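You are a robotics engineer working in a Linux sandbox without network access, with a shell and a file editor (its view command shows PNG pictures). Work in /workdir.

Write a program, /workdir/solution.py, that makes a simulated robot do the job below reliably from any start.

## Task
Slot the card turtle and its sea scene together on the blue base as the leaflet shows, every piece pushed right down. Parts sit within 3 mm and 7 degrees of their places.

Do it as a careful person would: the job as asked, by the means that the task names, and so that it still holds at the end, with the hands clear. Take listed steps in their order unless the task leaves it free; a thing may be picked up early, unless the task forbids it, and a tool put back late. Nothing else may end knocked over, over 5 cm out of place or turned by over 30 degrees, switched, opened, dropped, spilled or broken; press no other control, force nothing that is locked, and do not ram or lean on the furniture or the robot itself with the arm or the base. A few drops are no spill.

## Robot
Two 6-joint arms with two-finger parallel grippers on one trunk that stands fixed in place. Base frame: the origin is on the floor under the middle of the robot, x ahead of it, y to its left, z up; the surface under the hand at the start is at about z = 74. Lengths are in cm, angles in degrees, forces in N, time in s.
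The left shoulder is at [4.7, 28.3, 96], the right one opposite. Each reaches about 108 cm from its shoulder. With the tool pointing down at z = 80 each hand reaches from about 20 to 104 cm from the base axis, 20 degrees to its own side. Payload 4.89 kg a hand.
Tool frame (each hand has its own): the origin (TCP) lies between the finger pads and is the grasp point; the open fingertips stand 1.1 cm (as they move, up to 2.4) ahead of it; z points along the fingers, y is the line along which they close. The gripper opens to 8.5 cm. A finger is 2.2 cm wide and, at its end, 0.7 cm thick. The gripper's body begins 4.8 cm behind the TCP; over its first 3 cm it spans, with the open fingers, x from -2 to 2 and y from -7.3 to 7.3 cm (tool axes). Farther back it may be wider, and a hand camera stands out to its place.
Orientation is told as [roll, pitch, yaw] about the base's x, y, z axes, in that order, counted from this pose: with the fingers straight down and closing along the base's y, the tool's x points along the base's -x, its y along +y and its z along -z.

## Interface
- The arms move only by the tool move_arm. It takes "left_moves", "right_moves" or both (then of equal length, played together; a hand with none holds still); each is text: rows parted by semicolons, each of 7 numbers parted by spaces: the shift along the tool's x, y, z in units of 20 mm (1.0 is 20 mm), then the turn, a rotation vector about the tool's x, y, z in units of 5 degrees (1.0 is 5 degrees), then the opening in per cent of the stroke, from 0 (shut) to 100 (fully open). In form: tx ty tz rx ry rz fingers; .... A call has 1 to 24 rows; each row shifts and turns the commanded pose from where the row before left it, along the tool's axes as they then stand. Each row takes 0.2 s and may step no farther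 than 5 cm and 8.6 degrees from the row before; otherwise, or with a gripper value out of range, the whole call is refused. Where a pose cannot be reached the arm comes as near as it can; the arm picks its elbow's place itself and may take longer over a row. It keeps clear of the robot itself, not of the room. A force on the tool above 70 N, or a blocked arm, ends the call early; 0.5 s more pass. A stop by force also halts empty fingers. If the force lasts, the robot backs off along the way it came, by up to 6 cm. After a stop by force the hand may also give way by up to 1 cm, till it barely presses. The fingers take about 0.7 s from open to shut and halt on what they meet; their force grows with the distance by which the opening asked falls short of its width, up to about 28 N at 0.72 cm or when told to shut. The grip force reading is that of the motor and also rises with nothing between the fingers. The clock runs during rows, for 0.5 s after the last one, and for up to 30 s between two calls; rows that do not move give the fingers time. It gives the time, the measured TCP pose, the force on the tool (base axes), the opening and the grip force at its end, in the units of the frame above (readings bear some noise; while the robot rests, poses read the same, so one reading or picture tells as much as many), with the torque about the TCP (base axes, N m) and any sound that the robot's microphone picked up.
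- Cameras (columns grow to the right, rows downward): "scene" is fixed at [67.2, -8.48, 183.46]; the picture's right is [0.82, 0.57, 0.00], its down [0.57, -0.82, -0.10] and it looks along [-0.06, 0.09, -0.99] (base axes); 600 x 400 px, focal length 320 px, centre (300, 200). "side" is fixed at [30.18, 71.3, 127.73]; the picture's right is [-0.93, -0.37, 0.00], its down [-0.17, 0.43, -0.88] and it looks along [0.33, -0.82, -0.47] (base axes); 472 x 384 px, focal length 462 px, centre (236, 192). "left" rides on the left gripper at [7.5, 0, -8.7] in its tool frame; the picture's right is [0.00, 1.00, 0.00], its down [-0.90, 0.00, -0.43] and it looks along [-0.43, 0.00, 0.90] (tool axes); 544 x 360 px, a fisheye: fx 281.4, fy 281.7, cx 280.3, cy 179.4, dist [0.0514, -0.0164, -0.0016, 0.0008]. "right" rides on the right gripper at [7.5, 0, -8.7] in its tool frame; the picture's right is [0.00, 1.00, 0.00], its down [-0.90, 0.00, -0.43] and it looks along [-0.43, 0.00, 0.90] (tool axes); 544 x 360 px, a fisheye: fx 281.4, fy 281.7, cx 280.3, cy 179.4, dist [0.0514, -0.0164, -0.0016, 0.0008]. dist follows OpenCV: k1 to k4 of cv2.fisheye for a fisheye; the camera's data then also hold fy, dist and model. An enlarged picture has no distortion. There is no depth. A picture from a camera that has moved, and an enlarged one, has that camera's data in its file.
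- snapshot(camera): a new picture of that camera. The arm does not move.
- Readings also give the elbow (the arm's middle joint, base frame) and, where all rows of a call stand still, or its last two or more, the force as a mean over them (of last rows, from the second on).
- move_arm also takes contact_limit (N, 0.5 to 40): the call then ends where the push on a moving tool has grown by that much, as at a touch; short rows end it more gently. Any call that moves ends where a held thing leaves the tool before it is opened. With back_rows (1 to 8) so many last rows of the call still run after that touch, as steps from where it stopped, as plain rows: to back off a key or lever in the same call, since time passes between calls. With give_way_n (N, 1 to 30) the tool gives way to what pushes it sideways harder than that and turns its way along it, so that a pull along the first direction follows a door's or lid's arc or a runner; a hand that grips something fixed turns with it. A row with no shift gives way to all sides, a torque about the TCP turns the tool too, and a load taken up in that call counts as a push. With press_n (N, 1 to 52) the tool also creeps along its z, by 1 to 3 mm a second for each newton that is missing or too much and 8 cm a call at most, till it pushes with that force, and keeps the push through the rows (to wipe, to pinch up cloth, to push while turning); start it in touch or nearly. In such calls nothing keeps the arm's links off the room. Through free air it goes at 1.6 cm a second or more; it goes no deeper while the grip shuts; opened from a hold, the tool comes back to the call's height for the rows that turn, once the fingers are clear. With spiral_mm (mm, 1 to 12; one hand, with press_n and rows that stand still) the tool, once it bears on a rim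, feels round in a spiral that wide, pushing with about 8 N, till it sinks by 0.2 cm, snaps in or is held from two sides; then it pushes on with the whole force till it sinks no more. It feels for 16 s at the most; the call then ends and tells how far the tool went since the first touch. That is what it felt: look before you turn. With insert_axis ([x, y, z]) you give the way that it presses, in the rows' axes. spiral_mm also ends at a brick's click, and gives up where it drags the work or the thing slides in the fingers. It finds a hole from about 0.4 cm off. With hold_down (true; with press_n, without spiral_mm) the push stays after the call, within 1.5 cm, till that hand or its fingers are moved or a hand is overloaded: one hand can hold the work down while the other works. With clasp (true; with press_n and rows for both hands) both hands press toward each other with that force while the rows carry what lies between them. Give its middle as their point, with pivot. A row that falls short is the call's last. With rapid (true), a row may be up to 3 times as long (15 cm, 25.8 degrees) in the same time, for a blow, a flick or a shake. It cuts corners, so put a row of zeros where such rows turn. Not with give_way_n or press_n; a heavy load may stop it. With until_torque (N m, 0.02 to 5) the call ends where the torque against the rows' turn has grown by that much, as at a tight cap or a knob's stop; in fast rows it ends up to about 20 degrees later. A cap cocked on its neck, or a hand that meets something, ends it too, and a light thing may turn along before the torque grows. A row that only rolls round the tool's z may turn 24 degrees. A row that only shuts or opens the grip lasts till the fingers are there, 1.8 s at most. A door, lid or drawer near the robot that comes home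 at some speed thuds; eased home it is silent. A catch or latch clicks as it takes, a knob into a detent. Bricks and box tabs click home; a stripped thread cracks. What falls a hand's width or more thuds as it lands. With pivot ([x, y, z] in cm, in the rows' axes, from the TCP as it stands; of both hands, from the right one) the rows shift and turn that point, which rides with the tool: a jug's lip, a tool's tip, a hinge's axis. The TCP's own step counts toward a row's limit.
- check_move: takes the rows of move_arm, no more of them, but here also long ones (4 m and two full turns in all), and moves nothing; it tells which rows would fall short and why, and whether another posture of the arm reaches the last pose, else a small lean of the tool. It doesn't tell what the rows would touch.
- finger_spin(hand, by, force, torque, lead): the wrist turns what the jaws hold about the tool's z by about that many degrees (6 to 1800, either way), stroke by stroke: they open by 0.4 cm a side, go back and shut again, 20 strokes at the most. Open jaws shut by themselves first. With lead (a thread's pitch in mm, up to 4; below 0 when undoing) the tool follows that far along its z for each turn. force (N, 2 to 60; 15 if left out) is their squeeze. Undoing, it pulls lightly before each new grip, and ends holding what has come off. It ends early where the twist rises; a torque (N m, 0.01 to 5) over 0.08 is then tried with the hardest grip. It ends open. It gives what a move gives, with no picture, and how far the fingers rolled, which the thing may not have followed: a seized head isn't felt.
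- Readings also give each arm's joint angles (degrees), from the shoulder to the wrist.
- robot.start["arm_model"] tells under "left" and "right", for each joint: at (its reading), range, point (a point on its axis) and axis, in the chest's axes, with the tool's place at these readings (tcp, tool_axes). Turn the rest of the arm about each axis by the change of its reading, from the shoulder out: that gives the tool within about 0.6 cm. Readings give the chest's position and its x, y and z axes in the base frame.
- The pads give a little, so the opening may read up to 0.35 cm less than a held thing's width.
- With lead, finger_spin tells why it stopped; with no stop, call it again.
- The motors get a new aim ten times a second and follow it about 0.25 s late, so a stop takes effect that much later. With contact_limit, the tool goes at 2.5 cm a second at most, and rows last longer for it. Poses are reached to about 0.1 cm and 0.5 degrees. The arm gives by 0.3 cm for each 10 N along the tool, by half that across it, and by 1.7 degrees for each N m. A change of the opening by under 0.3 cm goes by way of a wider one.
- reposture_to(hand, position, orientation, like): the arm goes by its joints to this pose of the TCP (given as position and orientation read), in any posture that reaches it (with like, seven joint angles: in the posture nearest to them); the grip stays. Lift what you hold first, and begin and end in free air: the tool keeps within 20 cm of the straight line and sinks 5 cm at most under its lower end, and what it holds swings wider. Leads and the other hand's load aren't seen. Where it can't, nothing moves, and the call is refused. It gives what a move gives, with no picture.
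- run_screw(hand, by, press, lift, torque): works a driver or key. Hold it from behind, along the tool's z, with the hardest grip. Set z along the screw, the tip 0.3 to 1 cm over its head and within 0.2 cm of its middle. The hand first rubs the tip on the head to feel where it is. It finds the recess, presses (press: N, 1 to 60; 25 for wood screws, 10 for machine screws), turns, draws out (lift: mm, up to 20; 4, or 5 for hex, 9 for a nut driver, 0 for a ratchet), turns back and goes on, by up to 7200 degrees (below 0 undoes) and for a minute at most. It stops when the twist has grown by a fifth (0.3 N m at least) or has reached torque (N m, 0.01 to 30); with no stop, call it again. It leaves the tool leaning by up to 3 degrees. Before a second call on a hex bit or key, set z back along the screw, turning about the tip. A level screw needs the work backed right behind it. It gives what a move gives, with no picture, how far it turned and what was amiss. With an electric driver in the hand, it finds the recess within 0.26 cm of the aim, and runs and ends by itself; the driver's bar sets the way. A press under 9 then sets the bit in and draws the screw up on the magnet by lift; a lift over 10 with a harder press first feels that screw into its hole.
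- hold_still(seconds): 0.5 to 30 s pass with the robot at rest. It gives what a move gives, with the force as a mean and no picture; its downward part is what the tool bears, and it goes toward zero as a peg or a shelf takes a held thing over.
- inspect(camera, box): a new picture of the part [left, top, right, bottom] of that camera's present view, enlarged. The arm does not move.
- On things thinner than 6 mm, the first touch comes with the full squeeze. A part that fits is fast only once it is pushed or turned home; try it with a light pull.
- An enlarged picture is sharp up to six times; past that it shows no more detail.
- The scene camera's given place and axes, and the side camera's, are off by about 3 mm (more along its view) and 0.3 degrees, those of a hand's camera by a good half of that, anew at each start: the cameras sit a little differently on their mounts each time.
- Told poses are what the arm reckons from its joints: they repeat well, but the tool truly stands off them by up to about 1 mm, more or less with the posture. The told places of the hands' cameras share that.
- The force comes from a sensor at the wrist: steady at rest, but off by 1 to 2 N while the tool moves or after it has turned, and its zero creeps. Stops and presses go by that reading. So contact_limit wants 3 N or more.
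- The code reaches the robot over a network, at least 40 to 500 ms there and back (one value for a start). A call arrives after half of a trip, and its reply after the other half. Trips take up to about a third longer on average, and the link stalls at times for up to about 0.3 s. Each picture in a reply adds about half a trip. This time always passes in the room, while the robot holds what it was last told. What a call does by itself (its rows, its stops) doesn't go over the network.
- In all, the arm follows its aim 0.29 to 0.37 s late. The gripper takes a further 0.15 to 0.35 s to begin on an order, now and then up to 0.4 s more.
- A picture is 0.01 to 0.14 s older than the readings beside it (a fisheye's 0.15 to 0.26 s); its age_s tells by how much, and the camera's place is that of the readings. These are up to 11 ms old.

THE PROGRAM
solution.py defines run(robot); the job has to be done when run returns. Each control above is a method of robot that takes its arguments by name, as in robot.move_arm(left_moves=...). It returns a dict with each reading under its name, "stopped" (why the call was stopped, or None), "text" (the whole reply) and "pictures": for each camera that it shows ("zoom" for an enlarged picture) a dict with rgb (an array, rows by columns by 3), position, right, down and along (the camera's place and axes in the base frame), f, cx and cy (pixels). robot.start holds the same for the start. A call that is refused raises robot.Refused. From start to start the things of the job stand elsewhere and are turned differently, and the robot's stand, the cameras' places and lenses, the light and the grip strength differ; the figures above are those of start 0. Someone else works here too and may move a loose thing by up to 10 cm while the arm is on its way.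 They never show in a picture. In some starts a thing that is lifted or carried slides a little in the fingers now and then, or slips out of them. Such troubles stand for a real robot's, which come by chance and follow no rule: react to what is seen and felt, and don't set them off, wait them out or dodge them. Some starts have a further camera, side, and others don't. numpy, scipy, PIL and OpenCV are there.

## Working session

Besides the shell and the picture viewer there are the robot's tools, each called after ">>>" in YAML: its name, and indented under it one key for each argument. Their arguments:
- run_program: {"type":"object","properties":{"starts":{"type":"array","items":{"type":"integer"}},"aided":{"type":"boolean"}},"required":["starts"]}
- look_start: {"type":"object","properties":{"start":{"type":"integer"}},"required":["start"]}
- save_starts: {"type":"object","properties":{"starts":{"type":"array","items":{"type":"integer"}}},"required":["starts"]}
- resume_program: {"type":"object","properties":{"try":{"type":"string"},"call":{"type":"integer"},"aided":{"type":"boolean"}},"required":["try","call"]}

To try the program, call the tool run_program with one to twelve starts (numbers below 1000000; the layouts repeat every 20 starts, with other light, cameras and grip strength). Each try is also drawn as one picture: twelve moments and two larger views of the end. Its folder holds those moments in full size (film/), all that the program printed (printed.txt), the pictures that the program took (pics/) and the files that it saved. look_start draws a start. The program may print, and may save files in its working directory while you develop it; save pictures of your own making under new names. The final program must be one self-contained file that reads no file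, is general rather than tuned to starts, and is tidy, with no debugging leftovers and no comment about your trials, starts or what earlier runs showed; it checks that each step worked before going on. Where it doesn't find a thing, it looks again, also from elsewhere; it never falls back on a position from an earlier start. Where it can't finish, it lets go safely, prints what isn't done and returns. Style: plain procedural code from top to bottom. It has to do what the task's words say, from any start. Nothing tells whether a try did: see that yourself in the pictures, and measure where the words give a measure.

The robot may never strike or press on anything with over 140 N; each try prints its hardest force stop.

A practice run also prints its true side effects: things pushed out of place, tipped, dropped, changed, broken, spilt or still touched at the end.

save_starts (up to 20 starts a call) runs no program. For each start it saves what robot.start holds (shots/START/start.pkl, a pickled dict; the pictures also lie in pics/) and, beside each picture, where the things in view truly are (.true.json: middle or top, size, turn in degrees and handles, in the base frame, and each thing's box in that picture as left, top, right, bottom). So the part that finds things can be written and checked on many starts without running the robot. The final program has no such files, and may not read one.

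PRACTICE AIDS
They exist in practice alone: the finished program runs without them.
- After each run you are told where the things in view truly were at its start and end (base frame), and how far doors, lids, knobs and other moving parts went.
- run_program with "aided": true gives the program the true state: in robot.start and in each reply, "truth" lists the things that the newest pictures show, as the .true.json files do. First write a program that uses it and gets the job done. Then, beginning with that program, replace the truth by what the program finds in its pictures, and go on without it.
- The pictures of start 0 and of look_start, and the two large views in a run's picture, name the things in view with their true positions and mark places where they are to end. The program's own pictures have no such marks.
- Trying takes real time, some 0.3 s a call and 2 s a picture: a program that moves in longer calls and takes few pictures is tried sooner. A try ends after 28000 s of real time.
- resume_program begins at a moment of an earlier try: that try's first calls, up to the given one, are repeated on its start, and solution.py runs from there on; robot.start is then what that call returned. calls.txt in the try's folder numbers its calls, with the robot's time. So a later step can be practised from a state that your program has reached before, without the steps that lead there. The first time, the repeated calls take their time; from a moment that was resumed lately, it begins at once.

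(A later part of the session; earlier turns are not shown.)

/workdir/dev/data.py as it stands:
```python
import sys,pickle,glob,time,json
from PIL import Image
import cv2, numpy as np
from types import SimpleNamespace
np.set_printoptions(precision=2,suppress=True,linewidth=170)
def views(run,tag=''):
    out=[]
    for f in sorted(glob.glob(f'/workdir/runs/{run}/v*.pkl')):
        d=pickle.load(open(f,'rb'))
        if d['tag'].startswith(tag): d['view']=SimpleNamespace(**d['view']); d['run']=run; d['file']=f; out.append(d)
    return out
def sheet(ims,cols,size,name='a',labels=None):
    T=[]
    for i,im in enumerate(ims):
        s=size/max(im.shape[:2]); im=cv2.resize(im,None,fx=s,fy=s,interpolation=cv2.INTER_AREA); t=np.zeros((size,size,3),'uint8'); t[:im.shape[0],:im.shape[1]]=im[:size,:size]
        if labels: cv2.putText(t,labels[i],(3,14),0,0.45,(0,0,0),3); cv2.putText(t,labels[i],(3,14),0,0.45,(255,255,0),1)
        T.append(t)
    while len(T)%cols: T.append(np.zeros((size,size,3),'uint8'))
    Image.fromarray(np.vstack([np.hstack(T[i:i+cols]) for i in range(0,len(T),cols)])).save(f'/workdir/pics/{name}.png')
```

View /workdir/runs/025_start39/film.png

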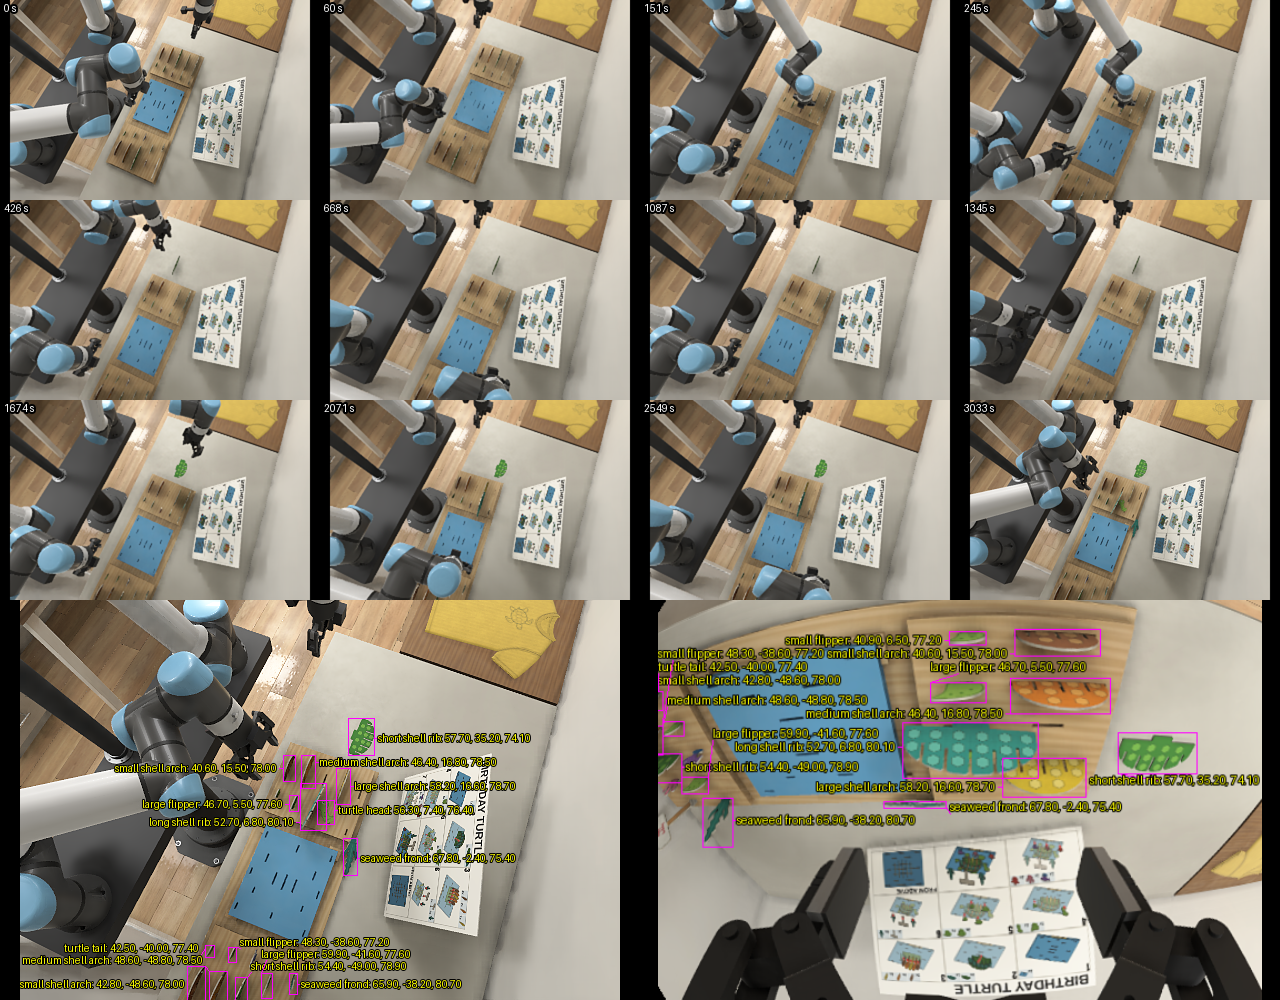

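```bash
cd /workdir && awk '$2>84 && $2<156' runs/025_start39/calls.txt | tr '\n' ';'; echo; ls runs/025_start39/pics | sed -n 18,40p | tr '\n' ' '; ls runs/025_start39/film; cat dev/log.py
```

```text
46 84.4 s inspect;47 86.3 s move_arm;48 87.9 s move_arm;49 88.2 s inspect;50 120.5 s move_arm;51 122.1 s move_arm;52 122.4 s inspect;53 125.2 s move_arm;54 126.8 s move_arm;55 130.4 s move_arm;56 132.0 s move_arm;57 135.2 s move_arm;58 137.2 s move_arm;59 139.4 s move_arm;60 140.7 s move_arm;61 143.3 s move_arm;62 144.5 s move_arm;63 146.1 s move_arm;64 146.5 s inspect;65 151.2 s move_arm;66 152.8 s move_arm;67 154.3 s move_arm;68 155.5 s move_arm;
013_zoom.png 015_zoom.json 015_zoom.png 018_zoom.json 018_zoom.png 023_zoom.json 023_zoom.png 025_zoom.json 025_zoom.png 028_zoom.json 028_zoom.png 031_zoom.json 031_zoom.png 033_zoom.json 033_zoom.png 036_zoom.json 036_zoom.png 042_zoom.json 042_zoom.png 046_zoom.json 046_zoom.png 049_zoom.json 049_zoom.png 00_0s.png
01_60s.png
02_151s.png
03_245s.png
04_426s.png
05_668s.png
06_1087s.png
07_1345s.png
08_1674s.png
09_2071s.png
10_2549s.png
11_3033s.png


# ---- dev logging
import pickle, time, traceback
CAP = 4500
_run = run
def run(robot):
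    np.set_printoptions(precision=2, suppress=True, linewidth=200); G = globals(); t0 = time.time(); S = SimpleNamespace(job=None, n=0, piece=None, last=None, stack=[], drops=[], rng=None)
    def say(*a): print('%4.0f' % S.job.reading['t'], *a)
    def desc(T): return 'at %s u%s n%s' % (T[:3, 3], T[:3, 0], T[:3, 2])
    def state(job): return dict(pieces=[dict(vars(p), kind=p.kind.name) for p in job.pieces], base=dict(job.base), aim=dict(job.aim), opening=dict(job.opening), balance=dict(job.balance), reading={k: x for k, x in job.reading.items() if k not in ('pictures', 'truth', 'arm_model')}, cur=[p is S.piece for p in job.pieces].index(True) if S.piece else None)
    def wrap(name, before=None, after=None):
        f = G[name]
        def g(*a, **k):
            if before: before(*a, **k)
            S.stack.append(name)
            try: r = f(*a, **k)
            finally: S.stack.pop()
            if after: after(r, *a, **k)
            return r
        G[name] = g
    class Rb:
        def __getattr__(s, n):
            if n == 'inspect':
                def f(**k): S.last = robot.inspect(**k); return S.last
                return f
            return getattr(robot, n)
    def made(r, *a): S.job = r; r.robot = Rb(); S.rng = np.random.default_rng(int(abs(robot.start['pictures']['scene']['position'][0]) * 1000) + SEED)
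    wrap('new_job', after=made)
    def shot(v, job, hand, pts):
        if time.time() - t0 > CAP and S.stack != ['final', 'photograph'] and S.stack != ['final']: raise TimeoutError('dev time cap')
        pickle.dump(dict(tag=' '.join(S.stack), hand=hand, view=vars(v), truth=S.last.get('truth'), balance=job.balance.get(hand), state=state(job)), open('v%03d.pkl' % S.n, 'wb')); S.n += 1
    wrap('photograph', after=shot)
    def drove(s, job, hand, goals, **k):
        if S.stack and S.stack[-1] == 'push_free' or VERBOSE and 'take_hold' in S.stack[-1:]: say('   drv', tool(job, hand)[:3, 3], job.reading[hand + '_wrist_force'], job.reading[hand + '_opening'], (s or '')[:50])
        if s and 'as was asked' not in s: say('  stop', S.stack[-3:], hand, s[:90], tool(job, hand)[:3, 3], job.reading[hand + '_opening'])
        elif not s and goals:
            e = difference(goals[-1], tool(job, hand))
            if np.abs(e[:3]).max() > 0.45 or np.abs(e[3:]).max() > 1.5: say('  off', S.stack[-3:], hand, goals[-1][:3, 3], e)
    wrap('drive', after=drove)
    wrap('calibrate', after=lambda r, job, h: say(h, job.base[h][:3, 3], difference(np.eye(4), job.mount_error[h])))
    wrap('survey', after=lambda r, job: say('survey missing', [p.kind.name for p in job.pieces if p.pose is None], S.n))
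    def begin(job, p): S.piece = p; say('==', p.kind.name, p.place[:2, 3], 'v%d' % S.n, 'real %.0f' % (time.time() - t0)); S.drops = [1] * int(S.rng.random() < DROP(p))
    wrap('build', before=begin, after=lambda r, job, p: r or say('FAILED', p.kind.name))
    def fitted(r, views, kind, guess, *a, **k):
        if S.stack and S.stack[-1] in ('find_in_slot', 'observe', 'looks_seated'):
            e = difference(guess, r.pose); odd = r.quality < 0.7 or np.abs(e[:3]).max() > 0.2 or np.abs(e[3:]).max() > 2.5
            if odd or VERBOSE: say('  fit', S.stack[-1], kind.name, e, 'q %.2f s %.2f' % (r.quality, r.score), 'v%d' % (S.n - 1))
    wrap('fit', after=fitted)
    for n in ('find_in_slot', 'observe', 'best_fits', 'hunt', 'travel', 'insert', 'pick_up', 'let_go', 'back_off', 'watch', 'inspect_all'): wrap(n)
    wrap('looks_seated', after=lambda r, p, v: r or say('  NOT SEATED?', p.kind.name))
    def searched(r, job, p, c, rad, *a):
        tr = [(t['centre'], t['tilt']) for t in (S.last.get('truth') or []) if r and np.linalg.norm(np.array(t['centre']) - place(job.base['right'], middle_of(r))) < 2]
        say('  search', c, 'v%d' % (S.n - 1), r and ('q %.2f s %.2f mid %s ' % (r.quality, r.score, middle_of(r)) + desc(r.pose)), [(place(inverse(job.base['right']), c_), t) for c_, t in tr])
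    wrap('search_around', after=searched)
    def planned(r, job, p):
        if 'plan_push' not in S.stack and (not p.standing or not r or lean_of(r.goal) > 1):
            say('  plan', r and '%s cost %.2f width %.1f depth %.2f lean %.0f tip %s ax %s open %.1f' % (r.hand, r.cost, r.grip.width, r.grip.depth, lean_of(r.goal), place(r.grip.pose, (0, 0, 2.3)), r.grip.pose[:3, 2], r.opening))
    wrap('plan_pick', after=planned)
    wrap('plan_push', after=lambda r, job, p, h: say('  push', r and (r.start[:3, 3], r.end[:3, 3], place(r.result, p.kind.middle), r.result[:3, 2])))
    wrap('take_hold', after=lambda r, job, p, plan: p.standing or say('  took', difference(plan.goal, tool(job, plan.hand)), job.reading[plan.hand + '_opening'], job.reading[plan.hand + '_wrist_force']))
    wrap('meeting_pose', after=lambda r, job, g, a, b: say('  meet', r[:3, 3], 'lean %.0f' % lean_of(r @ a), 'taker tip', place(b, (0, 0, 2.4)), b[:3, 2]))
    wrap('hand_over', after=lambda r, job, p: say('  handed over'))
    def pressed(r, job, p, target, feel=False):
        left = height_left(job, p, target)
        if abs(left) > 0.2 or feel or VERBOSE: say('  pressed left %.2f' % left, feel, difference(target @ p.grip.pose, tool(job, p.hand)))
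    wrap('press_home', after=pressed)
    for n in ('straighten', 'put_down', 'push_free'): wrap(n, before=lambda *a, n=n: say('  ' + n))
    mv = G['move']
    def move2(job, hand, *goals, **k):
        p = S.piece
        if S.drops and p and p.hand == hand and S.stack[-2:] == ['insert', 'travel'] and goals:
            a, b = aim(job, hand), goals[-1]; d = np.linalg.norm((b - a)[:2, 3])
            if d > 1 and S.rng.random() < max(0.35, d / 22):
                path = sweep(job, hand, a, b, 0.5); mv(job, hand, path[S.rng.integers(len(path))]); S.drops.pop(); say('  DROP', tool(job, hand)[:3, 3])
                drive(job, hand, [], opening=0.8, rest=1); drive(job, hand, [shift(0, 0, 4) @ aim(job, hand)]); drive(job, hand, [], opening=SHUT, rest=2); raise Trouble('dropped on purpose')
        return mv(job, hand, *goals, **k)
    G['move'] = move2
    try: _run(robot)
    except TimeoutError: print('TIME CAP'); return
    except Exception: print(traceback.format_exc()); return
    job = S.job; S.stack = ['final']
    if not any(p.hand for p in job.pieces): go_to_view(job, 'right', (0, 0, 3), [(38, 0, 20, 8)]); photograph(job, 'right', box_around((-14, -12, 0), (14, 12, 10))); park(job, 'right')
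    print('real', time.time() - t0)
_run2 = run
def run(robot):
    _run2(robot); print('.' * 1500)
```

```bash
cd /workdir && cat src/i_handle.py src/j_run.py
```

```text
# ---------------------------------------------------------------- handling the pieces

def is_held(job, hand, width):
    return abs(job.reading[hand + "_opening"] - width) < (0.18 if width == CARD else 0.9)


def check_held(job, piece):
    if not is_held(job, piece.hand, piece.grip.width):
        raise Trouble("it is not in the %s hand" % piece.hand)


def take_hold(job, piece, plan):
    """Closes the fingers on the piece where it is."""
    hand, grip = plan.hand, plan.grip
    piece.failed.append(plan.goal)
    travel(job, hand, backed_off(job, hand, plan.goal, plan.opening), plan.opening)
    if grip.width == CARD:
        drive(job, hand, [plan.goal], step=0.5, contact_limit=6)
    else:
        # Feel for the ground, then leave room for the fingertips to swing forward.
        swing = fingertip(grip.width) - fingertip(plan.opening)
        drive(job, hand, [plan.goal @ shift(0, 0, -0.7)], step=0.5, contact_limit=5)
        felt = drive(job, hand, [plan.goal @ shift(0, 0, swing + 0.6)], step=0.12, contact_limit=4)
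        drive(job, hand, [aim(job, hand) @ shift(0, 0, 0.03 - swing) if felt else plan.goal])
    if difference(plan.goal, tool(job, hand))[2] < (-0.7 if grip.width == CARD else -0.45):
        raise Trouble("the %s hand met something on its way in" % hand)
    drive(job, hand, [], opening=max(SHUT, grip.width - 1.3), rest=3)
    # A leaning card keeps the fingers apart until it is lifted and can swing upright.
    askew = grip.width == CARD and not piece.standing and CARD < job.reading[hand + "_opening"] < plan.opening - 1
    if not (askew or is_held(job, hand, grip.width)):
        raise Trouble("the %s hand missed it" % hand)
    piece.grip = SimpleNamespace(pose=grip.pose @ shift(*difference(plan.goal, tool(job, hand))[:3] * (1, 0, 1)), width=grip.width)
    piece.hand, piece.last, piece.pose = hand, middle_of(piece)[:2], None


def pick_up(job, piece, plan):
    if piece.standing and SIDE[plan.hand] * plan.goal[0, 3] > 17:
        watch(job, OTHER[plan.hand], piece)
    else:
        park(job, OTHER[plan.hand])
    take_hold(job, piece, plan)
    drive(job, plan.hand, [shift(0, 0, 3 if piece.standing else 4) @ aim(job, plan.hand)], step=0.5, contact_limit=15)
    if job.reading["stopped"] or not is_held(job, plan.hand, plan.grip.width):
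        if job.reading[plan.hand + "_opening"] > CARD / 2:
            drive(job, plan.hand, [plan.goal], step=0.5, contact_limit=4)
        piece.hand = None
        raise Trouble("it does not come up in the %s hand" % plan.hand)
    piece.failed.pop()


def open_spots(job, hand):
    """Points on this hand's rack, the farthest from all pieces first."""
    spots, points = plane_grid(SIDE[hand] * np.arange(21, 36, 3.5), np.arange(-5, 6, 2.5)).reshape(-1, 3), obstacles(job)
    return sorted(spots, key=lambda spot: 0.1 * np.linalg.norm(spot) - min(9, np.linalg.norm(points - spot, axis=1).min(initial=9)))


def meeting_pose(job, giver, held, taken):
    """A pose of the piece at which both hands have it, each leaning towards its own side."""
    across, up = held[:3, 2] - taken[:3, 2], 0.05 * held[:3, 0] - held[:3, 2] - taken[:3, 2]
    axes = Rotation.align_vectors([(-SIDE[giver], 0, 0), (0, 0, 1)], [across, up], weights=(np.inf, 1))[0].as_matrix()
    card = pose(axes=axes) @ shift(*-place(taken, (0, 0, 1.4)))
    height, points = 9 + 0.4 * max(0, lean_of(card @ held) - 45), obstacles(job)
    for rise in (0, 3, 6, 10):
        for spot in [*open_spots(job, giver), *((x * SIDE[giver], -3, 0) for x in (17, 14, 11))]:
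            for heading in (0, 20, -20, 40, -40):
                at = shift(*spot) @ shift(0, 0, height + rise) @ turn("z", heading) @ card
                if (in_reach(job, giver, at @ held, at @ held @ shift(0, 0, -8))
                        and in_reach(job, OTHER[giver], at @ taken, at @ taken @ shift(0, 0, -8))
                        and all(is_clear(shift(0, 0, -3) @ at @ grip, hand_boxes(6), points) for grip in (held, taken))):
                    return at
    raise Trouble("the hands cannot meet")


def hand_over(job, piece):
    """Passes the piece to the other hand, for a grip with which it can be slotted in."""
    giver, taker = piece.hand, OTHER[piece.hand]
    grip = plan_handover(piece.grip, takers(job, piece, taker))[1]
    if grip is None:
        raise Trouble("the %s hand finds nowhere to take it" % taker)
    park(job, taker)
    travel(job, giver, meeting_pose(job, giver, piece.grip.pose, grip.pose) @ piece.grip.pose, load=piece)
    check_held(job, piece)
    piece.last = tool(job, giver)[:2, 3]
    goal = tool(job, giver) @ inverse(piece.grip.pose) @ grip.pose
    travel(job, taker, goal @ shift(0, 0, -grip.depth - 4), TAKING)
    move(job, taker, goal, step=0.5, contact_limit=8)
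    drive(job, taker, [], opening=SHUT, rest=3)
    if not is_held(job, taker, CARD):
        raise Trouble("the %s hand missed it" % taker)
    opening = piece.grip.width + 1
    piece.hand, piece.grip, piece.standing = taker, grip, False
    drive(job, giver, [], opening=opening, rest=2)
    move(job, giver, aim(job, giver) @ shift(0, 0, -8), step=2)
    check_held(job, piece)


def height_left(job, piece, target):
    return (tool(job, piece.hand) @ inverse(piece.grip.pose))[2, 3] - target[2, 3]


def press_home(job, piece, target, feel=False):
    """Lowers the held piece into its place and presses it down; feeling round for the slot, if asked to."""
    hand, seat = piece.hand, target @ piece.grip.pose
    drive(job, hand, [shift(0, 0, -0.1) @ seat], step=0.4, contact_limit=5)
    check_held(job, piece)
    left = height_left(job, piece, target)
    way = dict(spiral_mm=4) if feel and left > 0.6 else dict(give_way_n=2)
    drive(job, hand, [], rest=int(np.clip(6 + 10 * left, 6, 24)), press_n=8, insert_axis=[-float(part) for part in seat[2, :3]], **way)
    check_held(job, piece)


def let_go(job, piece, at):
    hand = piece.hand
    drive(job, hand, [shift(0, 0, 0.3) @ aim(job, hand)])
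    drive(job, hand, [], opening=AJAR, rest=2)
    piece.hand, piece.pose, piece.last, piece.standing = None, at, at[:2, 3], False
    move(job, hand, backed_off(job, hand, aim(job, hand), AJAR), step=1.5)


def insert(job, piece):
    """Carries the piece to its place and slots it in, unless it has slid too far in the fingers for that."""
    hand, hover = piece.hand, shift(0, 0, hover_height(piece.kind))
    target = target_for(job, piece)
    travel(job, hand, hover @ target @ piece.grip.pose, load=piece)
    for attempt in range(3):
        check_held(job, piece)
        piece.last, before = target[:2, 3], piece.grip
        if not any(watch(job, OTHER[hand], piece, choice) and observe(job, piece) for choice in range(3)) and not piece.standing:
            raise Trouble("its place in the fingers is not to be seen")
        target = target_for(job, piece)
        if target is None:
            return
        if piece.grip is not before:
            goal = hover @ target @ piece.grip.pose
            if np.abs(difference(aim(job, hand), goal)[3:]).max() > 20:
                travel(job, hand, goal, load=piece)
            move(job, hand, goal, step=1)
        press_home(job, piece, target, feel=attempt > 0)
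        if height_left(job, piece, target) > 0.35:
            piece.standing = False
            observe(job, piece)
        if height_left(job, piece, target) < (0.45 if piece.kind.tab else 2.3 if attempt < 2 else 3.6):
            return let_go(job, piece, target)
        move(job, hand, shift(0, 0, hover[2, 3] - height_left(job, piece, target)) @ aim(job, hand), step=1)
    raise Trouble("it does not go in")


def straighten(job, piece, plan):
    """Presses down, upright, a piece that is in its slot but leans or stands proud."""
    target = misplacement(piece, piece.place)[1]
    park(job, OTHER[plan.hand])
    take_hold(job, piece, plan)
    press_home(job, piece, target)
    let_go(job, piece, target)


def put_down(job, piece):
    """Lays the held piece down on a free part of a rack."""
    hand, goals = piece.hand, []
    park(job, OTHER[hand])
    for spot in open_spots(job, hand)[:5]:
        for heading in (0, 90, -90, 180):
            turned = turn("z", heading) @ pose(axes=aim(job, hand)[:3, :3])
            points = place(turned @ inverse(piece.grip.pose), piece.kind.outline)
            goals.append(shift(*(spot - (*points[:, :2].mean(0), points[:, 2].min() - 2.5))) @ turned)
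    goal = next((goal for goal in goals if in_reach(job, hand, goal)), goals[0])
    travel(job, hand, goal, load=piece)
    drive(job, hand, [shift(0, 0, -2.5) @ goal], step=0.4, contact_limit=4)
    drive(job, hand, [], opening=piece.grip.width + 2, rest=3)
    piece.hand, piece.last, piece.standing = None, goal[:2, 3], False
    drive(job, hand, [aim(job, hand) @ shift(0, 0, -6)], step=1.5)


def shoved(kind, at, rear, step, pitches):
    """How a card comes to rest when a point of its edge is pushed on by a small step; None if it is blocked."""
    pivot, hinge = place(at, rear), np.cross((0, 0, 1), at[:3, 2] * np.sign(at[2, 2]))
    slope = np.linalg.norm(hinge)
    if clearance(kind, shift(*step) @ at) < -0.6 * slope:
        return None
    poses = [nudge(np.r_[pivot + step, pitch * hinge / max(slope, 0.1)]) @ shift(*-pivot) @ at for pitch in pitches]
    return min((shift(0, 0, CARD / 2 - clearance(kind, one)) @ one for one in poses), key=lambda one: place(one, kind.middle)[2])


def pushes(job, piece, hand, angle, yaw, aside):
    """Pushes of growing length on the piece's edge with the shut fingers, so far aside of its middle, while there is room."""
    kind, at, ahead = piece.kind, piece.pose, turn("z", angle)[:3, 0]
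    own, points, boxes = place(at, kind.cloud), obstacles(job, but=piece), hand_boxes(SHUT)
    rear = np.argmin(own @ ahead + 99 * (np.abs(np.cross(own - own.mean(0), ahead)[:, 2] - aside) > 0.4))
    start, tree = shift(*own[rear] - 1.6 * ahead) @ pointing_down(angle + yaw), cKDTree(points)
    rise = 0.1 - gap_to_ground(start, boxes)
    start = shift(0, 0, rise) @ start
    if rise > fingertip(SHUT) or gap(start, boxes, own) < 0.1 or not in_reach(job, hand, start, shift(*7 * ahead) @ start):
        return
    crowded = np.mean(tree.query(own)[0] < 0.5)
    for length in np.arange(-0.6, 6.1, 0.3):
        end = shift(*ahead * (length + 0.6)) @ start
        if length > 0.1:
            # A card rides up or down a step of the tray, but keeps its lean against another piece.
            at = shoved(kind, at, kind.cloud[rear], 0.3 * ahead, (0,) if crowded else range(-5, 6))
        if at is None or gap(end, boxes, points) < 0.2 or gap_to_ground(end, boxes) < 0.05:
            return
        cloud = place(at, kind.cloud)
        room = tree.query(cloud)[0]
        if np.mean(room < 0.5) > crowded + 0.02 or cloud[:, 1].mean() < TABLE_EDGE + 2.3:
            return
        if length > 0.8:
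            merit = min(room.min(), 4) + 3 * cloud[:, 2].mean() + ground(cloud).mean() + (1 if aside else -0.1) * length
            yield SimpleNamespace(merit=merit, start=start, end=end, result=at)


def best_pushes(job, piece, hand, asides):
    """The best push from each side that has not been tried yet, the most promising first."""
    options = [max(pushes(job, piece, hand, *way), key=lambda push: push.merit, default=None)
               for way in product(range(0, 360, 15), (0, 90, 180, 270), asides)]
    options = [push for push in options if push and all(np.abs(push.start - tried).max() > 0.7 for tried in piece.failed)]
    return sorted(options, key=lambda push: -push.merit)


def plan_push(job, piece, hand):
    """A straight push after which the piece can be taken, else one that turns it, else None."""
    lying = piece.pose
    for push in best_pushes(job, piece, hand, (0,)):
        piece.pose = push.result
        plan, piece.pose = plan_pick(job, piece), lying
        if plan:
            return push
    return next(iter(best_pushes(job, piece, hand, (-1.3, 0, 1.3))), None)


def push_free(job, piece):
    """Pushes a piece that the fingers cannot take towards where they can, and tells whether there was a way."""
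    hand = hand_for(middle_of(piece))
    push = plan_push(job, piece, hand)
    if push is None:
        return False
    piece.failed.append(push.start)
    park(job, OTHER[hand])
    travel(job, hand, backed_off(job, hand, push.start, SHUT), SHUT)
    drive(job, hand, [shift(0, 0, 0.6) @ push.start], step=0.5, contact_limit=5)
    if drive(job, hand, [shift(0, 0, -0.5) @ push.start], step=0.12, contact_limit=4):
        drive(job, hand, [shift(0, 0, 0.04) @ aim(job, hand)])
    way = push.end[:3, 3] - push.start[:3, 3]
    drive(job, hand, [shift(*way) @ aim(job, hand)], step=0.3, contact_limit=6)
    piece.last = place(push.result, piece.kind.middle)[:2]
    move(job, hand, shift(*-0.5 * way / np.linalg.norm(way)) @ aim(job, hand), shift(0, 0, 8) @ aim(job, hand), step=1.5)
    return True


def back_off(job, piece):
    """After a mishap: notes whether the piece is still held, and draws the empty hands away from it."""
    if piece.hand and not is_held(job, piece.hand, piece.grip.width):
        piece.last, piece.hand = (piece.last + tool(job, piece.hand)[:2, 3]) / 2, None
    piece.standing = False
    for hand in HANDS:
        if hand != piece.hand and tool(job, hand)[2, 3] < 20:
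            squeezing = job.reading[hand + "_opening"] > job.opening[hand] + 0.15
            drive(job, hand, [], opening=max(AJAR, job.reading[hand + "_opening"] + 0.7 * squeezing), rest=2)
            drive(job, hand, [aim(job, hand) @ shift(0, 0, -5)], step=1.5)


# ---------------------------------------------------------------- the job

SEATED = 0.25  # how near its place a piece has to be seen


def is_seated(job, piece):
    """Looks from the piece's own side whether it is right down in its place."""
    hand = hand_for(piece.place[:2, 3])
    park(job, OTHER[hand])
    choices = [(30, 45, 22, 8), (30, 0, 0, 8)] if piece.kind.tab else [(30, 90, 25, 5), (30, 70, 25, 5)]
    return any(go_to_view(job, hand, middle_of(piece), [choice]) and looks_seated(piece, [look_at(job, hand, piece, piece.place)])
               for choice in choices)


def build(job, piece):
    """Gets one piece into its place from wherever it is, and tells whether that worked."""
    mishaps = straightened = stuck = 0
    for _ in range(14):
        try:
            if piece.hand and mishaps > 1:
                put_down(job, piece)
            if not piece.hand:
                mishaps = 0
                if not (piece.standing and find_in_slot(job, piece)):
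                    hunt(job, piece, everywhere=stuck == 1)
                off = misplacement(piece, piece.place)[0]
                # A seated arch must never be drawn out again, for it would lift the ribs with it.
                if off < SEATED + straightened * (0.08 if piece.kind.tab else 0.25):
                    return True
                plan = plan_pick(job, piece)
                if plan is None:
                    stuck += not push_free(job, piece)
                    if stuck > 2:
                        return False
                    continue
                if is_in_slot(piece) and straightened < 2 and plan.direct:
                    straightened += 1
                    straighten(job, piece, plan)
                    continue
                pick_up(job, piece, plan)
            if target_for(job, piece) is None:
                hand_over(job, piece)
                continue
            watcher = OTHER[piece.hand]
            insert(job, piece)
            if piece.hand:
                continue
            # The arches hide one another from the watching hand.
            if piece.kind.tab and looks_seated(piece, [look_at(job, watcher, piece, piece.place)]) or is_seated(job, piece):
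                return True
        except Trouble as trouble:
            print("%s: %s" % (piece.kind.name, trouble))
            mishaps += 1
            back_off(job, piece)
    if piece.hand:
        put_down(job, piece)
    return False


def inspect_all(job):
    """The figures that do not look right in a last view from each side; the shell's pieces hold one another."""
    doubtful = []
    for hand in HANDS:
        park(job, OTHER[hand])
        centre = np.array([6 * SIDE[hand], 0, 3])
        views = [look(job, hand, box_around(centre - (8, 11, 3), centre + (8, 11, 5))) for yaw in (0, 50)
                 if go_to_view(job, hand, centre, [(36, yaw, 25, 8)])]
        for piece in job.pieces:
            if piece.kind.name in FIGURES and hand_for(piece.place[:2, 3]) == hand:
                if not looks_seated(piece, [evidence(view, piece.kind, others(job, piece)) for view in views]):
                    doubtful.append(piece)
    return [piece for piece in doubtful if not is_seated(job, piece)]


def new_piece(name, x, y):
    kind = KINDS[name]
    return SimpleNamespace(
        kind=kind, place=shift(x, y, 0) @ turn("z", 0 if kind.tab else 90) @ UPRIGHT,
        pose=None,  # where it is, if that is known and it is not held
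        home=None, standing=False,  # its slot in the rack, and whether it stands there or was drawn straight from there
        last=np.zeros(2),  # where to look for it first
        hand=None, grip=None,  # who holds it, and how
        failed=[],  # tool poses at which taking it has failed
        done=False)


def new_job(robot):
    start = robot.start
    return SimpleNamespace(
        robot=robot, reading=start, pieces=[new_piece(*entry) for entry in LEAFLET],
        arm={hand: measure_arm(start, hand) for hand in HANDS},
        aim={hand: told_pose(start, hand) for hand in HANDS},
        opening=dict.fromkeys(HANDS, STROKE),
        base=dict.fromkeys(HANDS, turn("z", -90)),  # the base's pose in the robot's frame, as each arm finds it
        mount={hand: inverse(told_pose(start, hand)) @ camera_pose(start["pictures"][hand]) for hand in HANDS},
        mount_error=dict.fromkeys(HANDS, np.eye(4)), balance={})


def assemble(job):
    find_base(job)
    for hand in HANDS:
        calibrate(job, hand)
        park(job, hand)
    survey(job)
    waiting = iter(job.pieces)
    for step in STEPS:
        pieces = [next(waiting) for _ in step]
        for piece in pieces * 2:
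            piece.done = piece.done or build(job, piece)
        if not all(piece.done for piece in pieces):
            raise Trouble("a step of the leaflet cannot be finished")
    for piece in inspect_all(job):
        piece.done = build(job, piece)


def run(robot):
    job = new_job(robot)
    try:
        assemble(job)
    except (Trouble, robot.Refused) as trouble:
        print("Stopped: %s" % trouble)
    for hand in HANDS:
        try:
            for piece in job.pieces:
                if piece.hand == hand:
                    put_down(job, piece)
            park(job, hand)
        except (Trouble, robot.Refused) as trouble:
            print("Clearing away: %s" % trouble)
    missing = [piece.kind.name for piece in job.pieces if not piece.done]
    print("Not in place: " + ", ".join(missing) if missing else "All pieces are in place.")
```

```bash
cd /workdir && cat src/f_clear.py src/g_grips.py; cat dev/common.py
```

```text
# ---------------------------------------------------------------- keeping clear

MARGIN = 1.0  # kept free around a travelling hand
SLIDE = 0.9  # and this much more under a piece, which may slide in the fingers
LANES = np.arange(-8.7, 15, 1.45)  # lines along which a piece may be carried past the others
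# The leaflet leans back on its stand behind the tray.
LEAFLET_STAND = place(shift(0, 21, TABLE) @ turn("x", 58), plane_grid(np.arange(-24, 25, 2), np.arange(0, 31, 2))).reshape(-1, 3)


def fingertip(opening):
    """How far the fingertips stand ahead of the TCP; the fingers swing forward as they shut."""
    return np.sqrt(5.75 ** 2 - (opening / 2 - 0.55) ** 2) - 3.33


def hand_boxes(opening):
    """Boxes that hold the hand: in the tool's axes the range of x, the range of |y| and the front in z."""
    half, tip = opening / 2, fingertip(opening)
    fingers = [(-1.1, 1.1, half, half + 0.7, tip), (-1.1, 1.1, half, half + 1.3, tip - 0.7), (-1.4, 1.4, -9, half + 1.7, tip - 3.8)]
    links = [(-width, width, -9, np.interp(back + 1, (4.8, 9.2), (3.05 + 1.07 * half, 6.3 + 0.3 * half)), tip - back)
             for back, width in ((4.4, 1.4), (5.3, 1.4), (6.2, 2), (7.2, 2), (8.2, 2))]
    camera, wrist = (-5.5, 10, -9, 3.8, -8.4), (-6, 6, -9, 6, -19)
    return np.array([*fingers, *links, camera, wrist])


def hand_points(opening):
    """Points spread over the hand, in the tool's axes."""
    return np.array([(x, side * y, z) for left, right, inner, outer, front in hand_boxes(opening) for side in (-1, 1)
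                     for x in np.linspace(left, right, 3) for y in (max(inner, outer / 3), outer)
                     for z in np.linspace(front, front - right - 2, 4)])


def gap(goal, boxes, points):
    """The least room between the points and the boxes at a tool pose; the boxes reach back without end."""
    x, y, z = place(inverse(goal), points).T[:, :, None]
    left, right, inner, outer, front = boxes.T
    return np.maximum.reduce([left - x, x - right, inner - np.abs(y), np.abs(y) - outer, z - front]).min(initial=9) - CARD / 2


def gap_to_ground(goal, boxes):
    corners = boxes[:, [(x, y, 4) for x in (0, 1) for y in (2, 3)]].reshape(-1, 3).clip((-99, 0, -99))
    corners = place(goal, np.r_[corners, corners * (1, -1, 1)])
    return (corners[:, 2] - ground(corners, -0.2)).min()


def is_clear(goal, boxes, points):
    return gap_to_ground(goal, boxes) > MARGIN and gap(goal, boxes, points) > MARGIN


def others(job, piece=None):
    """The pieces, but for this one, that stand or lie in known places."""
    return [other for other in job.pieces if other is not piece and other.pose is not None]


def obstacles(job, hand=None, but=None):
    """Points of all that is in the way of a hand: the leaflet, the pieces and the other hand."""
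    clouds = [place(piece.pose, piece.kind.cloud) for piece in others(job, but)]
    if hand:
        clouds.append(place(tool(job, OTHER[hand]), hand_points(job.opening[OTHER[hand]])))
    return np.concatenate([LEAFLET_STAND, *clouds])


def travel(job, hand, goal, opening=None, load=None):
    """Takes a hand, and the piece that it holds, up, along the lowest clear way and down to the goal."""
    start, points = aim(job, hand), obstacles(job, hand)
    boxes = np.r_[hand_boxes(job.opening[hand]), hand_boxes(job.opening[hand] if opening is None else opening)]
    lanes = [None]
    if load:
        x, y, z = place(inverse(load.grip.pose), load.kind.outline).T
        boxes = np.r_[hand_boxes(job.opening[hand]), [(x.min(), x.max(), -9, np.abs(y).max(), z.max() + SLIDE)]]
        lanes += sorted(LANES, key=lambda y: abs(y - start[1, 3]) + abs(y - goal[1, 3]) + 0.1 * abs(y - goal[1, 3]))
    for level in np.arange(min(start[2, 3], goal[2, 3]), 40):
        first, last = (shift(0, 0, max(0, level - end[2, 3])) @ end for end in (start, goal))
        if not (is_clear(first, boxes, points) and is_clear(last, boxes, points)):
            continue
        for lane in lanes:
            bends = [] if lane is None else [shift(0, lane - end[1, 3], level - end[2, 3]) @ end for end in (first, last)]
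            way = [first, *bends, last]
            if in_reach(job, hand, *way[1:]) and all(
                    is_clear(step, boxes, points) for a, b in zip(way, way[1:]) for step in sweep(job, hand, a, b, 2)):
                for corner in way:
                    if np.abs(aim(job, hand) - corner).max() > 0.2:
                        move(job, hand, corner, opening=None if corner is first else opening)
                if load:
                    # It may hang lower than it was taken, so it comes down by feel.
                    if drive(job, hand, [goal], step=0.5, rest=2, contact_limit=5):
                        drive(job, hand, [shift(0, 0, 1) @ aim(job, hand)], rest=2)
                else:
                    move(job, hand, goal, opening=opening, rest=2)
                return
    raise Trouble("the %s hand has no clear way" % hand)


def backed_off(job, hand, goal, opening):
    """The nearest pose behind the goal, along the tool's axis, from which the hand is free to travel."""
    boxes, points = hand_boxes(opening), obstacles(job)
    for back in np.arange(2, 14, 0.5):
        behind = goal @ shift(0, 0, -back)
        if all(is_clear(shift(0, 0, rise) @ behind, boxes, points) for rise in (0, 2, 5)):
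            break
    return behind


def park(job, hand):
    goal = shift(37 * SIDE[hand], -14, 25) @ pointing_down(0)
    if np.abs(aim(job, hand) - goal).max() > 0.5:
        travel(job, hand, goal)


# ---------------------------------------------------------------- choosing grips
# A grip is the tool's pose in the piece's frame. Costs rank the choices; the lowest is taken.

FROM_ABOVE = inverse(UPRIGHT) @ pointing_down(90)  # fingers on the faces, coming from the top edge
FLIPS = (np.eye(4), turn("z", 180))
EDGE_BITE = 0.8  # how far the fingertips pass a card that they hold by its edges, where there is room
STEEPEST = 52  # the most that a hand leans near the tray
HANDOVER_COST = 2.5


@cache
def face_grips(name):
    """Grips with a pad on each face of the card."""
    kind, grips = KINDS[name], []
    for angle in range(0, 360, 15):
        frame = turn("z", angle)
        x, y, _ = place(inverse(frame), kind.area).T
        for across in np.arange(-10, 10.1, 0.5):
            between = y[np.abs(x - across) < 1.1]
            for depth in (3.4, 2.9, 2.4, 1.9, 1.4)[not kind.tab:] if len(between) else ():
                tip = y[np.abs(x - across) < 1.6].max() - depth
                area = (between > tip).sum() * 0.2 ** 2
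                if area > 1.3:
                    at = frame @ shift(across, tip + fingertip(CARD), 0) @ FROM_ABOVE
                    cost = 1 - 0.13 * min(area, 7) + 0.04 * abs(across - x.mean())
                    grips += [SimpleNamespace(pose=at @ flip, width=CARD, depth=depth, cost=cost) for flip in FLIPS]
    return grips


@cache
def edge_grips(name):
    """Grips on two opposite edges of the card, for one that lies flat."""
    kind, grips = KINDS[name], []
    edge, offsets = along_line(kind.outline, 0.05), np.arange(-12, 12, 0.1)
    approaches = [turn("y", angle) @ flip for angle in (0, 25, -25, 180, 155, 205) for flip in FLIPS]
    for angle in range(0, 180, 10):
        frame = turn("z", angle)
        x, y, _ = place(inverse(frame), edge).T
        between = np.abs(x - offsets[:, None]) < 1.05
        high, low = np.where(between, y, -20).max(1), np.where(between, y, 20).min(1)
        # Both pads must bear on edges that face them, opposite each other, even if the hand is a little off.
        touching = [np.ma.array(np.broadcast_to(x, between.shape), mask=~between | (np.abs(y - side[:, None]) > 0.05))
                    for side in (high, low)]
        skew = np.maximum(touching[0].min(1) - touching[1].max(1), touching[1].min(1) - touching[0].max(1)).filled(9)
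        even = np.maximum(np.abs(np.gradient(high)), np.abs(np.gradient(low))) < 0.035
        leeway = 0.1 * ndimage.distance_transform_edt(even & (skew < 0.12 * (high - low)) & (np.abs(high - low - 4.3) < 3.2))
        for i in np.flatnonzero(leeway[::2] > 0.25) * 2:
            width, at = high[i] - low[i], frame @ shift(offsets[i], (high[i] + low[i]) / 2, 0)
            cost = 1.5 - min(leeway[i], 0.6) + 0.05 * abs(offsets[i] - x.mean()) + max(0, skew[i])
            grips += [SimpleNamespace(pose=at @ approach @ shift(0, 0, EDGE_BITE - fingertip(width)), width=width, depth=EDGE_BITE,
                                      cost=cost + 0.3 * (abs(approach[2, 2]) < 1)) for approach in approaches]
    return grips


def lean_of(goal):
    return np.degrees(np.arccos(np.clip(-goal[2, 2], -1, 1)))


def posture_cost(job, hand, goal):
    """Prefers an upright hand with its camera away from the other hand, on an arm that is not stretched."""
    return (lean_of(goal) / 45) ** 2 + 0.1 * (1 - SIDE[hand] * goal[0, 0]) + 0.02 * max(0, 6 - posture(job, hand, goal).spare)


def hover_height(kind):
    return 3.0 if kind.tab else 9.0


def places(piece):
    """The poses in which the piece is as the leaflet shows."""
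    return [piece.place, piece.place @ turn("y", 180)][:1 + piece.kind.symmetric]


def plan_insertion(job, piece, hand, grip, points, slack=0.0):
    """The cost of setting the piece in its place with this grip, and the piece's pose there."""
    best, boxes = (np.inf, None), hand_boxes(AJAR)
    lever = abs(place(grip.pose, (0, 0, 1.2))[0])
    for target in places(piece) if grip.width == CARD else ():
        seat = target @ grip.pose
        if lean_of(seat) > 35 or not in_reach(job, hand, seat, shift(0, 0, hover_height(piece.kind) + 1) @ seat):
            continue
        room, height = gap(seat, boxes, points) + slack, gap_to_ground(seat, boxes) + slack
        # An arch that is well into the ribs can be let go a little short of the base.
        if height > 0.4 and (room > 0.1 or not piece.kind.tab and gap(shift(0, 0, 3.5) @ seat, boxes, points) > 0):
            cost = posture_cost(job, hand, seat) + lean_of(seat) / 40 + 0.06 * lever ** 2 + 0.5 * np.clip(0.4 - room, 0, 0.4) + (room <= 0.1)
            best = min(best, (cost, target), key=lambda plan: plan[0])
    return best


def target_for(job, piece):
    """The pose in which the held piece can be set in its place; None if the grip does not allow it."""
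    return plan_insertion(job, piece, piece.hand, piece.grip, obstacles(job), slack=0.15)[1]


def takers(job, piece, hand):
    """The grips by which this hand may take the piece from the other, with all that they cost, the best first."""
    points, ranked = obstacles(job, but=piece), []
    for grip in face_grips(piece.kind.name):
        cost = plan_insertion(job, piece, hand, grip, points)[0] if grip.pose[1, 2] < -0.8 else np.inf
        # Failing that, a grip that leaves the top free for handing the piece back.
        top = np.linalg.norm(place(grip.pose, (0, 0, 1.2))[:2] - (0, piece.kind.outline[:, 1].max()))
        ranked.append((grip.cost + min(cost, 2 * HANDOVER_COST + max(0, 4 - top) + abs(grip.pose[1, 2])), grip))
    return sorted(ranked, key=lambda entry: entry[0])


def plan_handover(held, ranked):
    """The cost of the best of the ranked grips that keeps clear of the holding hand, and that grip."""
    best = (np.inf, None)
    giver, giver_boxes = place(held.pose, hand_points(held.width)), hand_boxes(held.width + 1)
    taker, taker_boxes = hand_points(TAKING), hand_boxes(TAKING)
    for cost, grip in ranked:
        if cost > best[0]:
            break
        apart = np.degrees(np.arccos(np.clip(held.pose[:3, 2] @ grip.pose[:3, 2], -1, 1)))
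        cost += ((apart - 90) / 60) ** 2
        if 55 < apart < 137 and cost < best[0]:
            room = min(gap(grip.pose, taker_boxes, giver), gap(held.pose, giver_boxes, place(grip.pose, taker)))
            if room > 0.15:
                best = min(best, (cost + 1.5 * max(0, 0.6 - room), grip), key=lambda plan: plan[0])
    return HANDOVER_COST + best[0], best[1]


def pick_options(piece):
    """Ways to close the fingers on the piece as it stands or lies: least cost, grip, tool pose and opening."""
    options = []
    for askew in (0,) if piece.standing else (0, 18, -18, 36, -36):
        # Fingers that come a little askew set a leaning card upright as they shut.
        swing = shift(0, 0, 1.4) @ turn("x", askew) @ shift(0, 0, -1.4)
        opening = 1.3 + 0.3 * piece.kind.middle[1] if piece.standing else 2 + abs(askew) / 20
        options += [(grip.cost + abs(askew) / 45, grip, piece.pose @ grip.pose @ swing, opening)
                    for grip in face_grips(piece.kind.name) if askew == 0 or grip.depth < 2.5]
    if not piece.standing:
        options += [(grip.cost + HANDOVER_COST, grip, piece.pose @ grip.pose, min(STROKE, grip.width + 1.4))
                    for grip in edge_grips(piece.kind.name)]
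    options = [option for option in options if lean_of(option[2]) < STEEPEST]
    return sorted(options, key=lambda option: option[0] + (lean_of(option[2]) / 45) ** 2)


def plan_pick(job, piece):
    """The best way to take the piece up, all the way to its place considered, or None if there is none."""
    best, ranked = None, {}
    points, own = obstacles(job, but=piece), place(piece.pose, piece.kind.cloud)
    near = points[np.linalg.norm(points - own.mean(0), axis=1) < 24]
    for least, grip, goal, opening in pick_options(piece):
        if best and least + (lean_of(goal) / 45) ** 2 > best.cost:
            break
        boxes, by_edges = np.r_[hand_boxes(opening), hand_boxes(grip.width)], grip.width > CARD
        short = -gap_to_ground(goal, boxes) / -goal[2, 2]
        if short > ((EDGE_BITE - 0.08 if abs(grip.pose[2, 2]) > 0.99 else 0.3) if by_edges else -0.3):
            continue
        if by_edges and short > 0:
            back = shift(0, 0, -short)
            grip, goal = SimpleNamespace(pose=grip.pose @ back, width=grip.width, depth=EDGE_BITE - short, cost=grip.cost), goal @ back
            least += 0.4 * short
        room = gap(goal, boxes, near)
        if room < (0 if piece.standing else 0.15) or not by_edges and gap(goal, hand_boxes(opening), own) < 0.1:
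            continue
        least += (1 if piece.standing else 2.5) * max(0, 0.7 - room) + 0.5 * sum(
            np.abs(goal - failed).max() < 1 for failed in piece.failed) ** 2
        for hand in HANDS:
            if SIDE[hand] * goal[0, 3] < -17 or not in_reach(job, hand, goal, goal @ shift(0, 0, -4), shift(0, 0, 4) @ goal):
                continue
            cost = least + posture_cost(job, hand, goal) + 0.02 * max(0, -SIDE[hand] * goal[0, 3])
            cost -= HANDOVER_COST * by_edges
            after = plan_insertion(job, piece, hand, grip, points)[0]
            direct = np.isfinite(after)
            if not direct and (not best or cost + HANDOVER_COST < best.cost) and not (piece.standing and best):
                if hand not in ranked:
                    ranked[hand] = takers(job, piece, OTHER[hand])
                after = plan_handover(grip, ranked[hand])[0]
            if cost + after < (best.cost if best else np.inf):
                best = SimpleNamespace(cost=cost + after, hand=hand, grip=grip, goal=goal, opening=opening, direct=direct)
    return best
import sys; sys.path.insert(0,'/workdir/dev')
from data import *
import glob as _g
for _f in sorted(_g.glob('/workdir/src/*.py')): exec(compile(open(_f).read(),_f,'exec'))
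P = [('long', 'left', 11.6, 32.9, 0, 0, 4.6, 0), ('short', 'left', 0, 32.7, -3, 0, 3.9, 0), ('short', 'right', 0, -32.7, 3, 0, 3.9, 0),
     ('large', 'left', 5.8, 32.7, 0, 0, 4.2, 1.5), ('medium', 'left', -5.8, 33.3, 0, 2.7, 3.9, 1.5), ('medium', 'right', -5.8, -32.3, 0, -2.7, 3.9, -1.5),
     ('small', 'left', -11.6, 32.3, 0, 5.4, 2.7, 1.5), ('small', 'right', -11.6, -31.9, 0, -5.4, 2.7, -1.5),
     ('head', 'left', 5.8, 21.25, 0, 10.1, 4.2, 0.4), ('tail', 'right', -11.6, -23.15, 0, -9.6, 0.9, 0),
     ('lflip', 'left', -5.8, 22.25, -7.3, 4.6, 1.7, 0), ('sflip', 'right', -5.8, -21.85, -7.3, -5.0, 1.1, 0),
     ('lflip', 'right', 5.8, -25.35, 7.3, 4.6, 1.7, 0), ('sflip', 'left', -11.6, 23.4, 7.3, -5.0, 1.1, 0),
     ('sign', 'right', 11.6, -32.9, 10.1, 0, 9.0, 0), ('weed', 'left', 11.6, 19.7, 10.1, 10.8, 6.8, 0), ('weed', 'right', 11.6, -22.3, 10.1, -10.8, 6.8, 0),
     ('star', 'left', 0, 20.85, -10.1, 10.8, 1.9, 0), ('coral', 'right', 5.8, -33.3, -10.1, -0.4, 2.0, 0), ('fish', 'right', 0, -20.9, -10.1, -10.6, 1.9, 0)]
LONG={'long':'long rib','short':'short rib','large':'large arch','medium':'medium arch','small':'small arch','head':'head','tail':'tail','lflip':'large flipper','sflip':'small flipper','sign':'sign','weed':'seaweed','star':'starfish','coral':'coral','fish':'fish'}
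def rack_pose(k):
    nm,h,rx,ry=P[k][:4]; return shift(-ry,rx,-1.0 if abs(P[k][7])>1 else 0)@turn('x',90)
def face(view,T,ur,vr,res,side=0.15):
    g=plane_grid(np.arange(*ur,res),np.arange(vr[1],vr[0],-res))+(0,0,side); return sample(view.rgb,project(view,place(T,g)))
def gridded(im,ur,vr,res):
    im=im.copy()
    for u in range(int(np.ceil(ur[0])),int(ur[1])+1):
        for v in range(int(np.ceil(vr[0])),int(vr[1])+1): cv2.circle(im,(int(round((u-ur[0])/res)),int(round((vr[1]-v)/res))),1,(255,0,255) if u and v else (255,255,255),-1)
    return im
def balanced(run):
    A=views(run)
    for h in HANDS:
        c=np.mean([np.median(sample(d['view'].rgb,project(d['view'],plane_grid(np.arange(-10,10,1.),np.arange(-9,9,1.)))).reshape(-1,3),0) for d in A if d['tag']=='cal' and d['hand']==h],0)
        for d in A:
            if d['hand']==h: d['balance']=np.array(BASE_BLUE)/c
    return A
def overlay(view,kind,T,im=None,col=(255,0,255)):
    im=view.rgb.copy() if im is None else im; side=np.sign(place(inverse(T),view.pose[:3,3])[2])*0.15
    for p in project(view,place(T,kind.lines+(0,0,side))): cv2.circle(im,(int(p[0]*16),int(p[1]*16)),12,col,-1,cv2.LINE_AA,4)
    cv2.polylines(im,[np.int32(project(view,place(T,kind.outline+(0,0,side)))*16)],True,(0,0,255),1,cv2.LINE_AA,4); return im
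def target_pose(k):
    nm,h,rx,ry,px,py,tip,off=P[k]; return shift(-py,px,0)@turn('z',90*(abs(off)>1))@UPRIGHT
PAL=dict(dark=(0,0,0),teal=(0,150,150),green=(0,110,0),lime=(150,230,60),yellow=(240,220,0),orange=(255,130,0),brown=(120,50,20),red=(255,0,0),pink=(255,130,200),purple=(130,0,220),white=(230,230,230),wood=(200,180,140),blue=(110,170,230),pale=(128,128,128),tan=(170,130,90))
def labelled(view): return np.uint8([PAL[c] for c in COLOURS])[view.colour]
def fake_job(x0=64,y0=0,done=0):
    st=pickle.load(open('/workdir/shots/0/start.pkl','rb'))
    job=SimpleNamespace(robot=SimpleNamespace(start=st),reading=dict(st),base=dict.fromkeys(HANDS,shift(x0,y0,76.3)@turn('z',-90)),opening=dict.fromkeys(HANDS,1.0),aim={},arm={h:measure_arm(st,h) for h in HANDS},
        mount={h:inverse(told_pose(st,h))@camera_pose(st['pictures'][h]) for h in HANDS},pieces=[])
    order=[2,0,1,3,4,5,6,7,8,9,12,13,10,11,14,15,16,18,17,19]
    for i,(k,(name,x,y)) in enumerate(zip(order,LEAFLET)):
        kind=KINDS[name]; T=shift(x,y,0)@turn('z',0 if kind.tab else 90)@UPRIGHT
        if name=='small flipper': k=11 if y>0 else 13
        job.pieces.append(SimpleNamespace(kind=kind,place=T,pose=T if i<done else rack_pose(k),standing=True,failed=[],hand=None,grip=None))
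    for h in HANDS: fake_set(job,h,shift(37*SIDE[h],-14,25)@pointing_down(0))
    return job
def fake_set(job,h,T):
    W=job.base[h]@T; job.aim[h]=W; job.reading[h+'_position']=W[:3,3]; job.reading[h+'_orientation']=Rotation.from_matrix(W[:3,:3]@np.diag([-1.,1,-1])).as_euler('xyz',degrees=True)
def load(run,i):
    d=pickle.load(open(f'/workdir/runs/{run}/v{i:03d}.pkl','rb')); d['view']=SimpleNamespace(**d['view']); return d
def job_of(d):
    st=d['state']; job=fake_job(); job.base=st['base']; job.aim=st['aim']; job.opening=st['opening']; job.balance=st['balance']; job.reading=st['reading']
    job.pieces=[SimpleNamespace(**dict(p,kind=KINDS[p['kind']])) for p in st['pieces']]
    return job,(job.pieces[st['cur']] if st['cur'] is not None else None)
```

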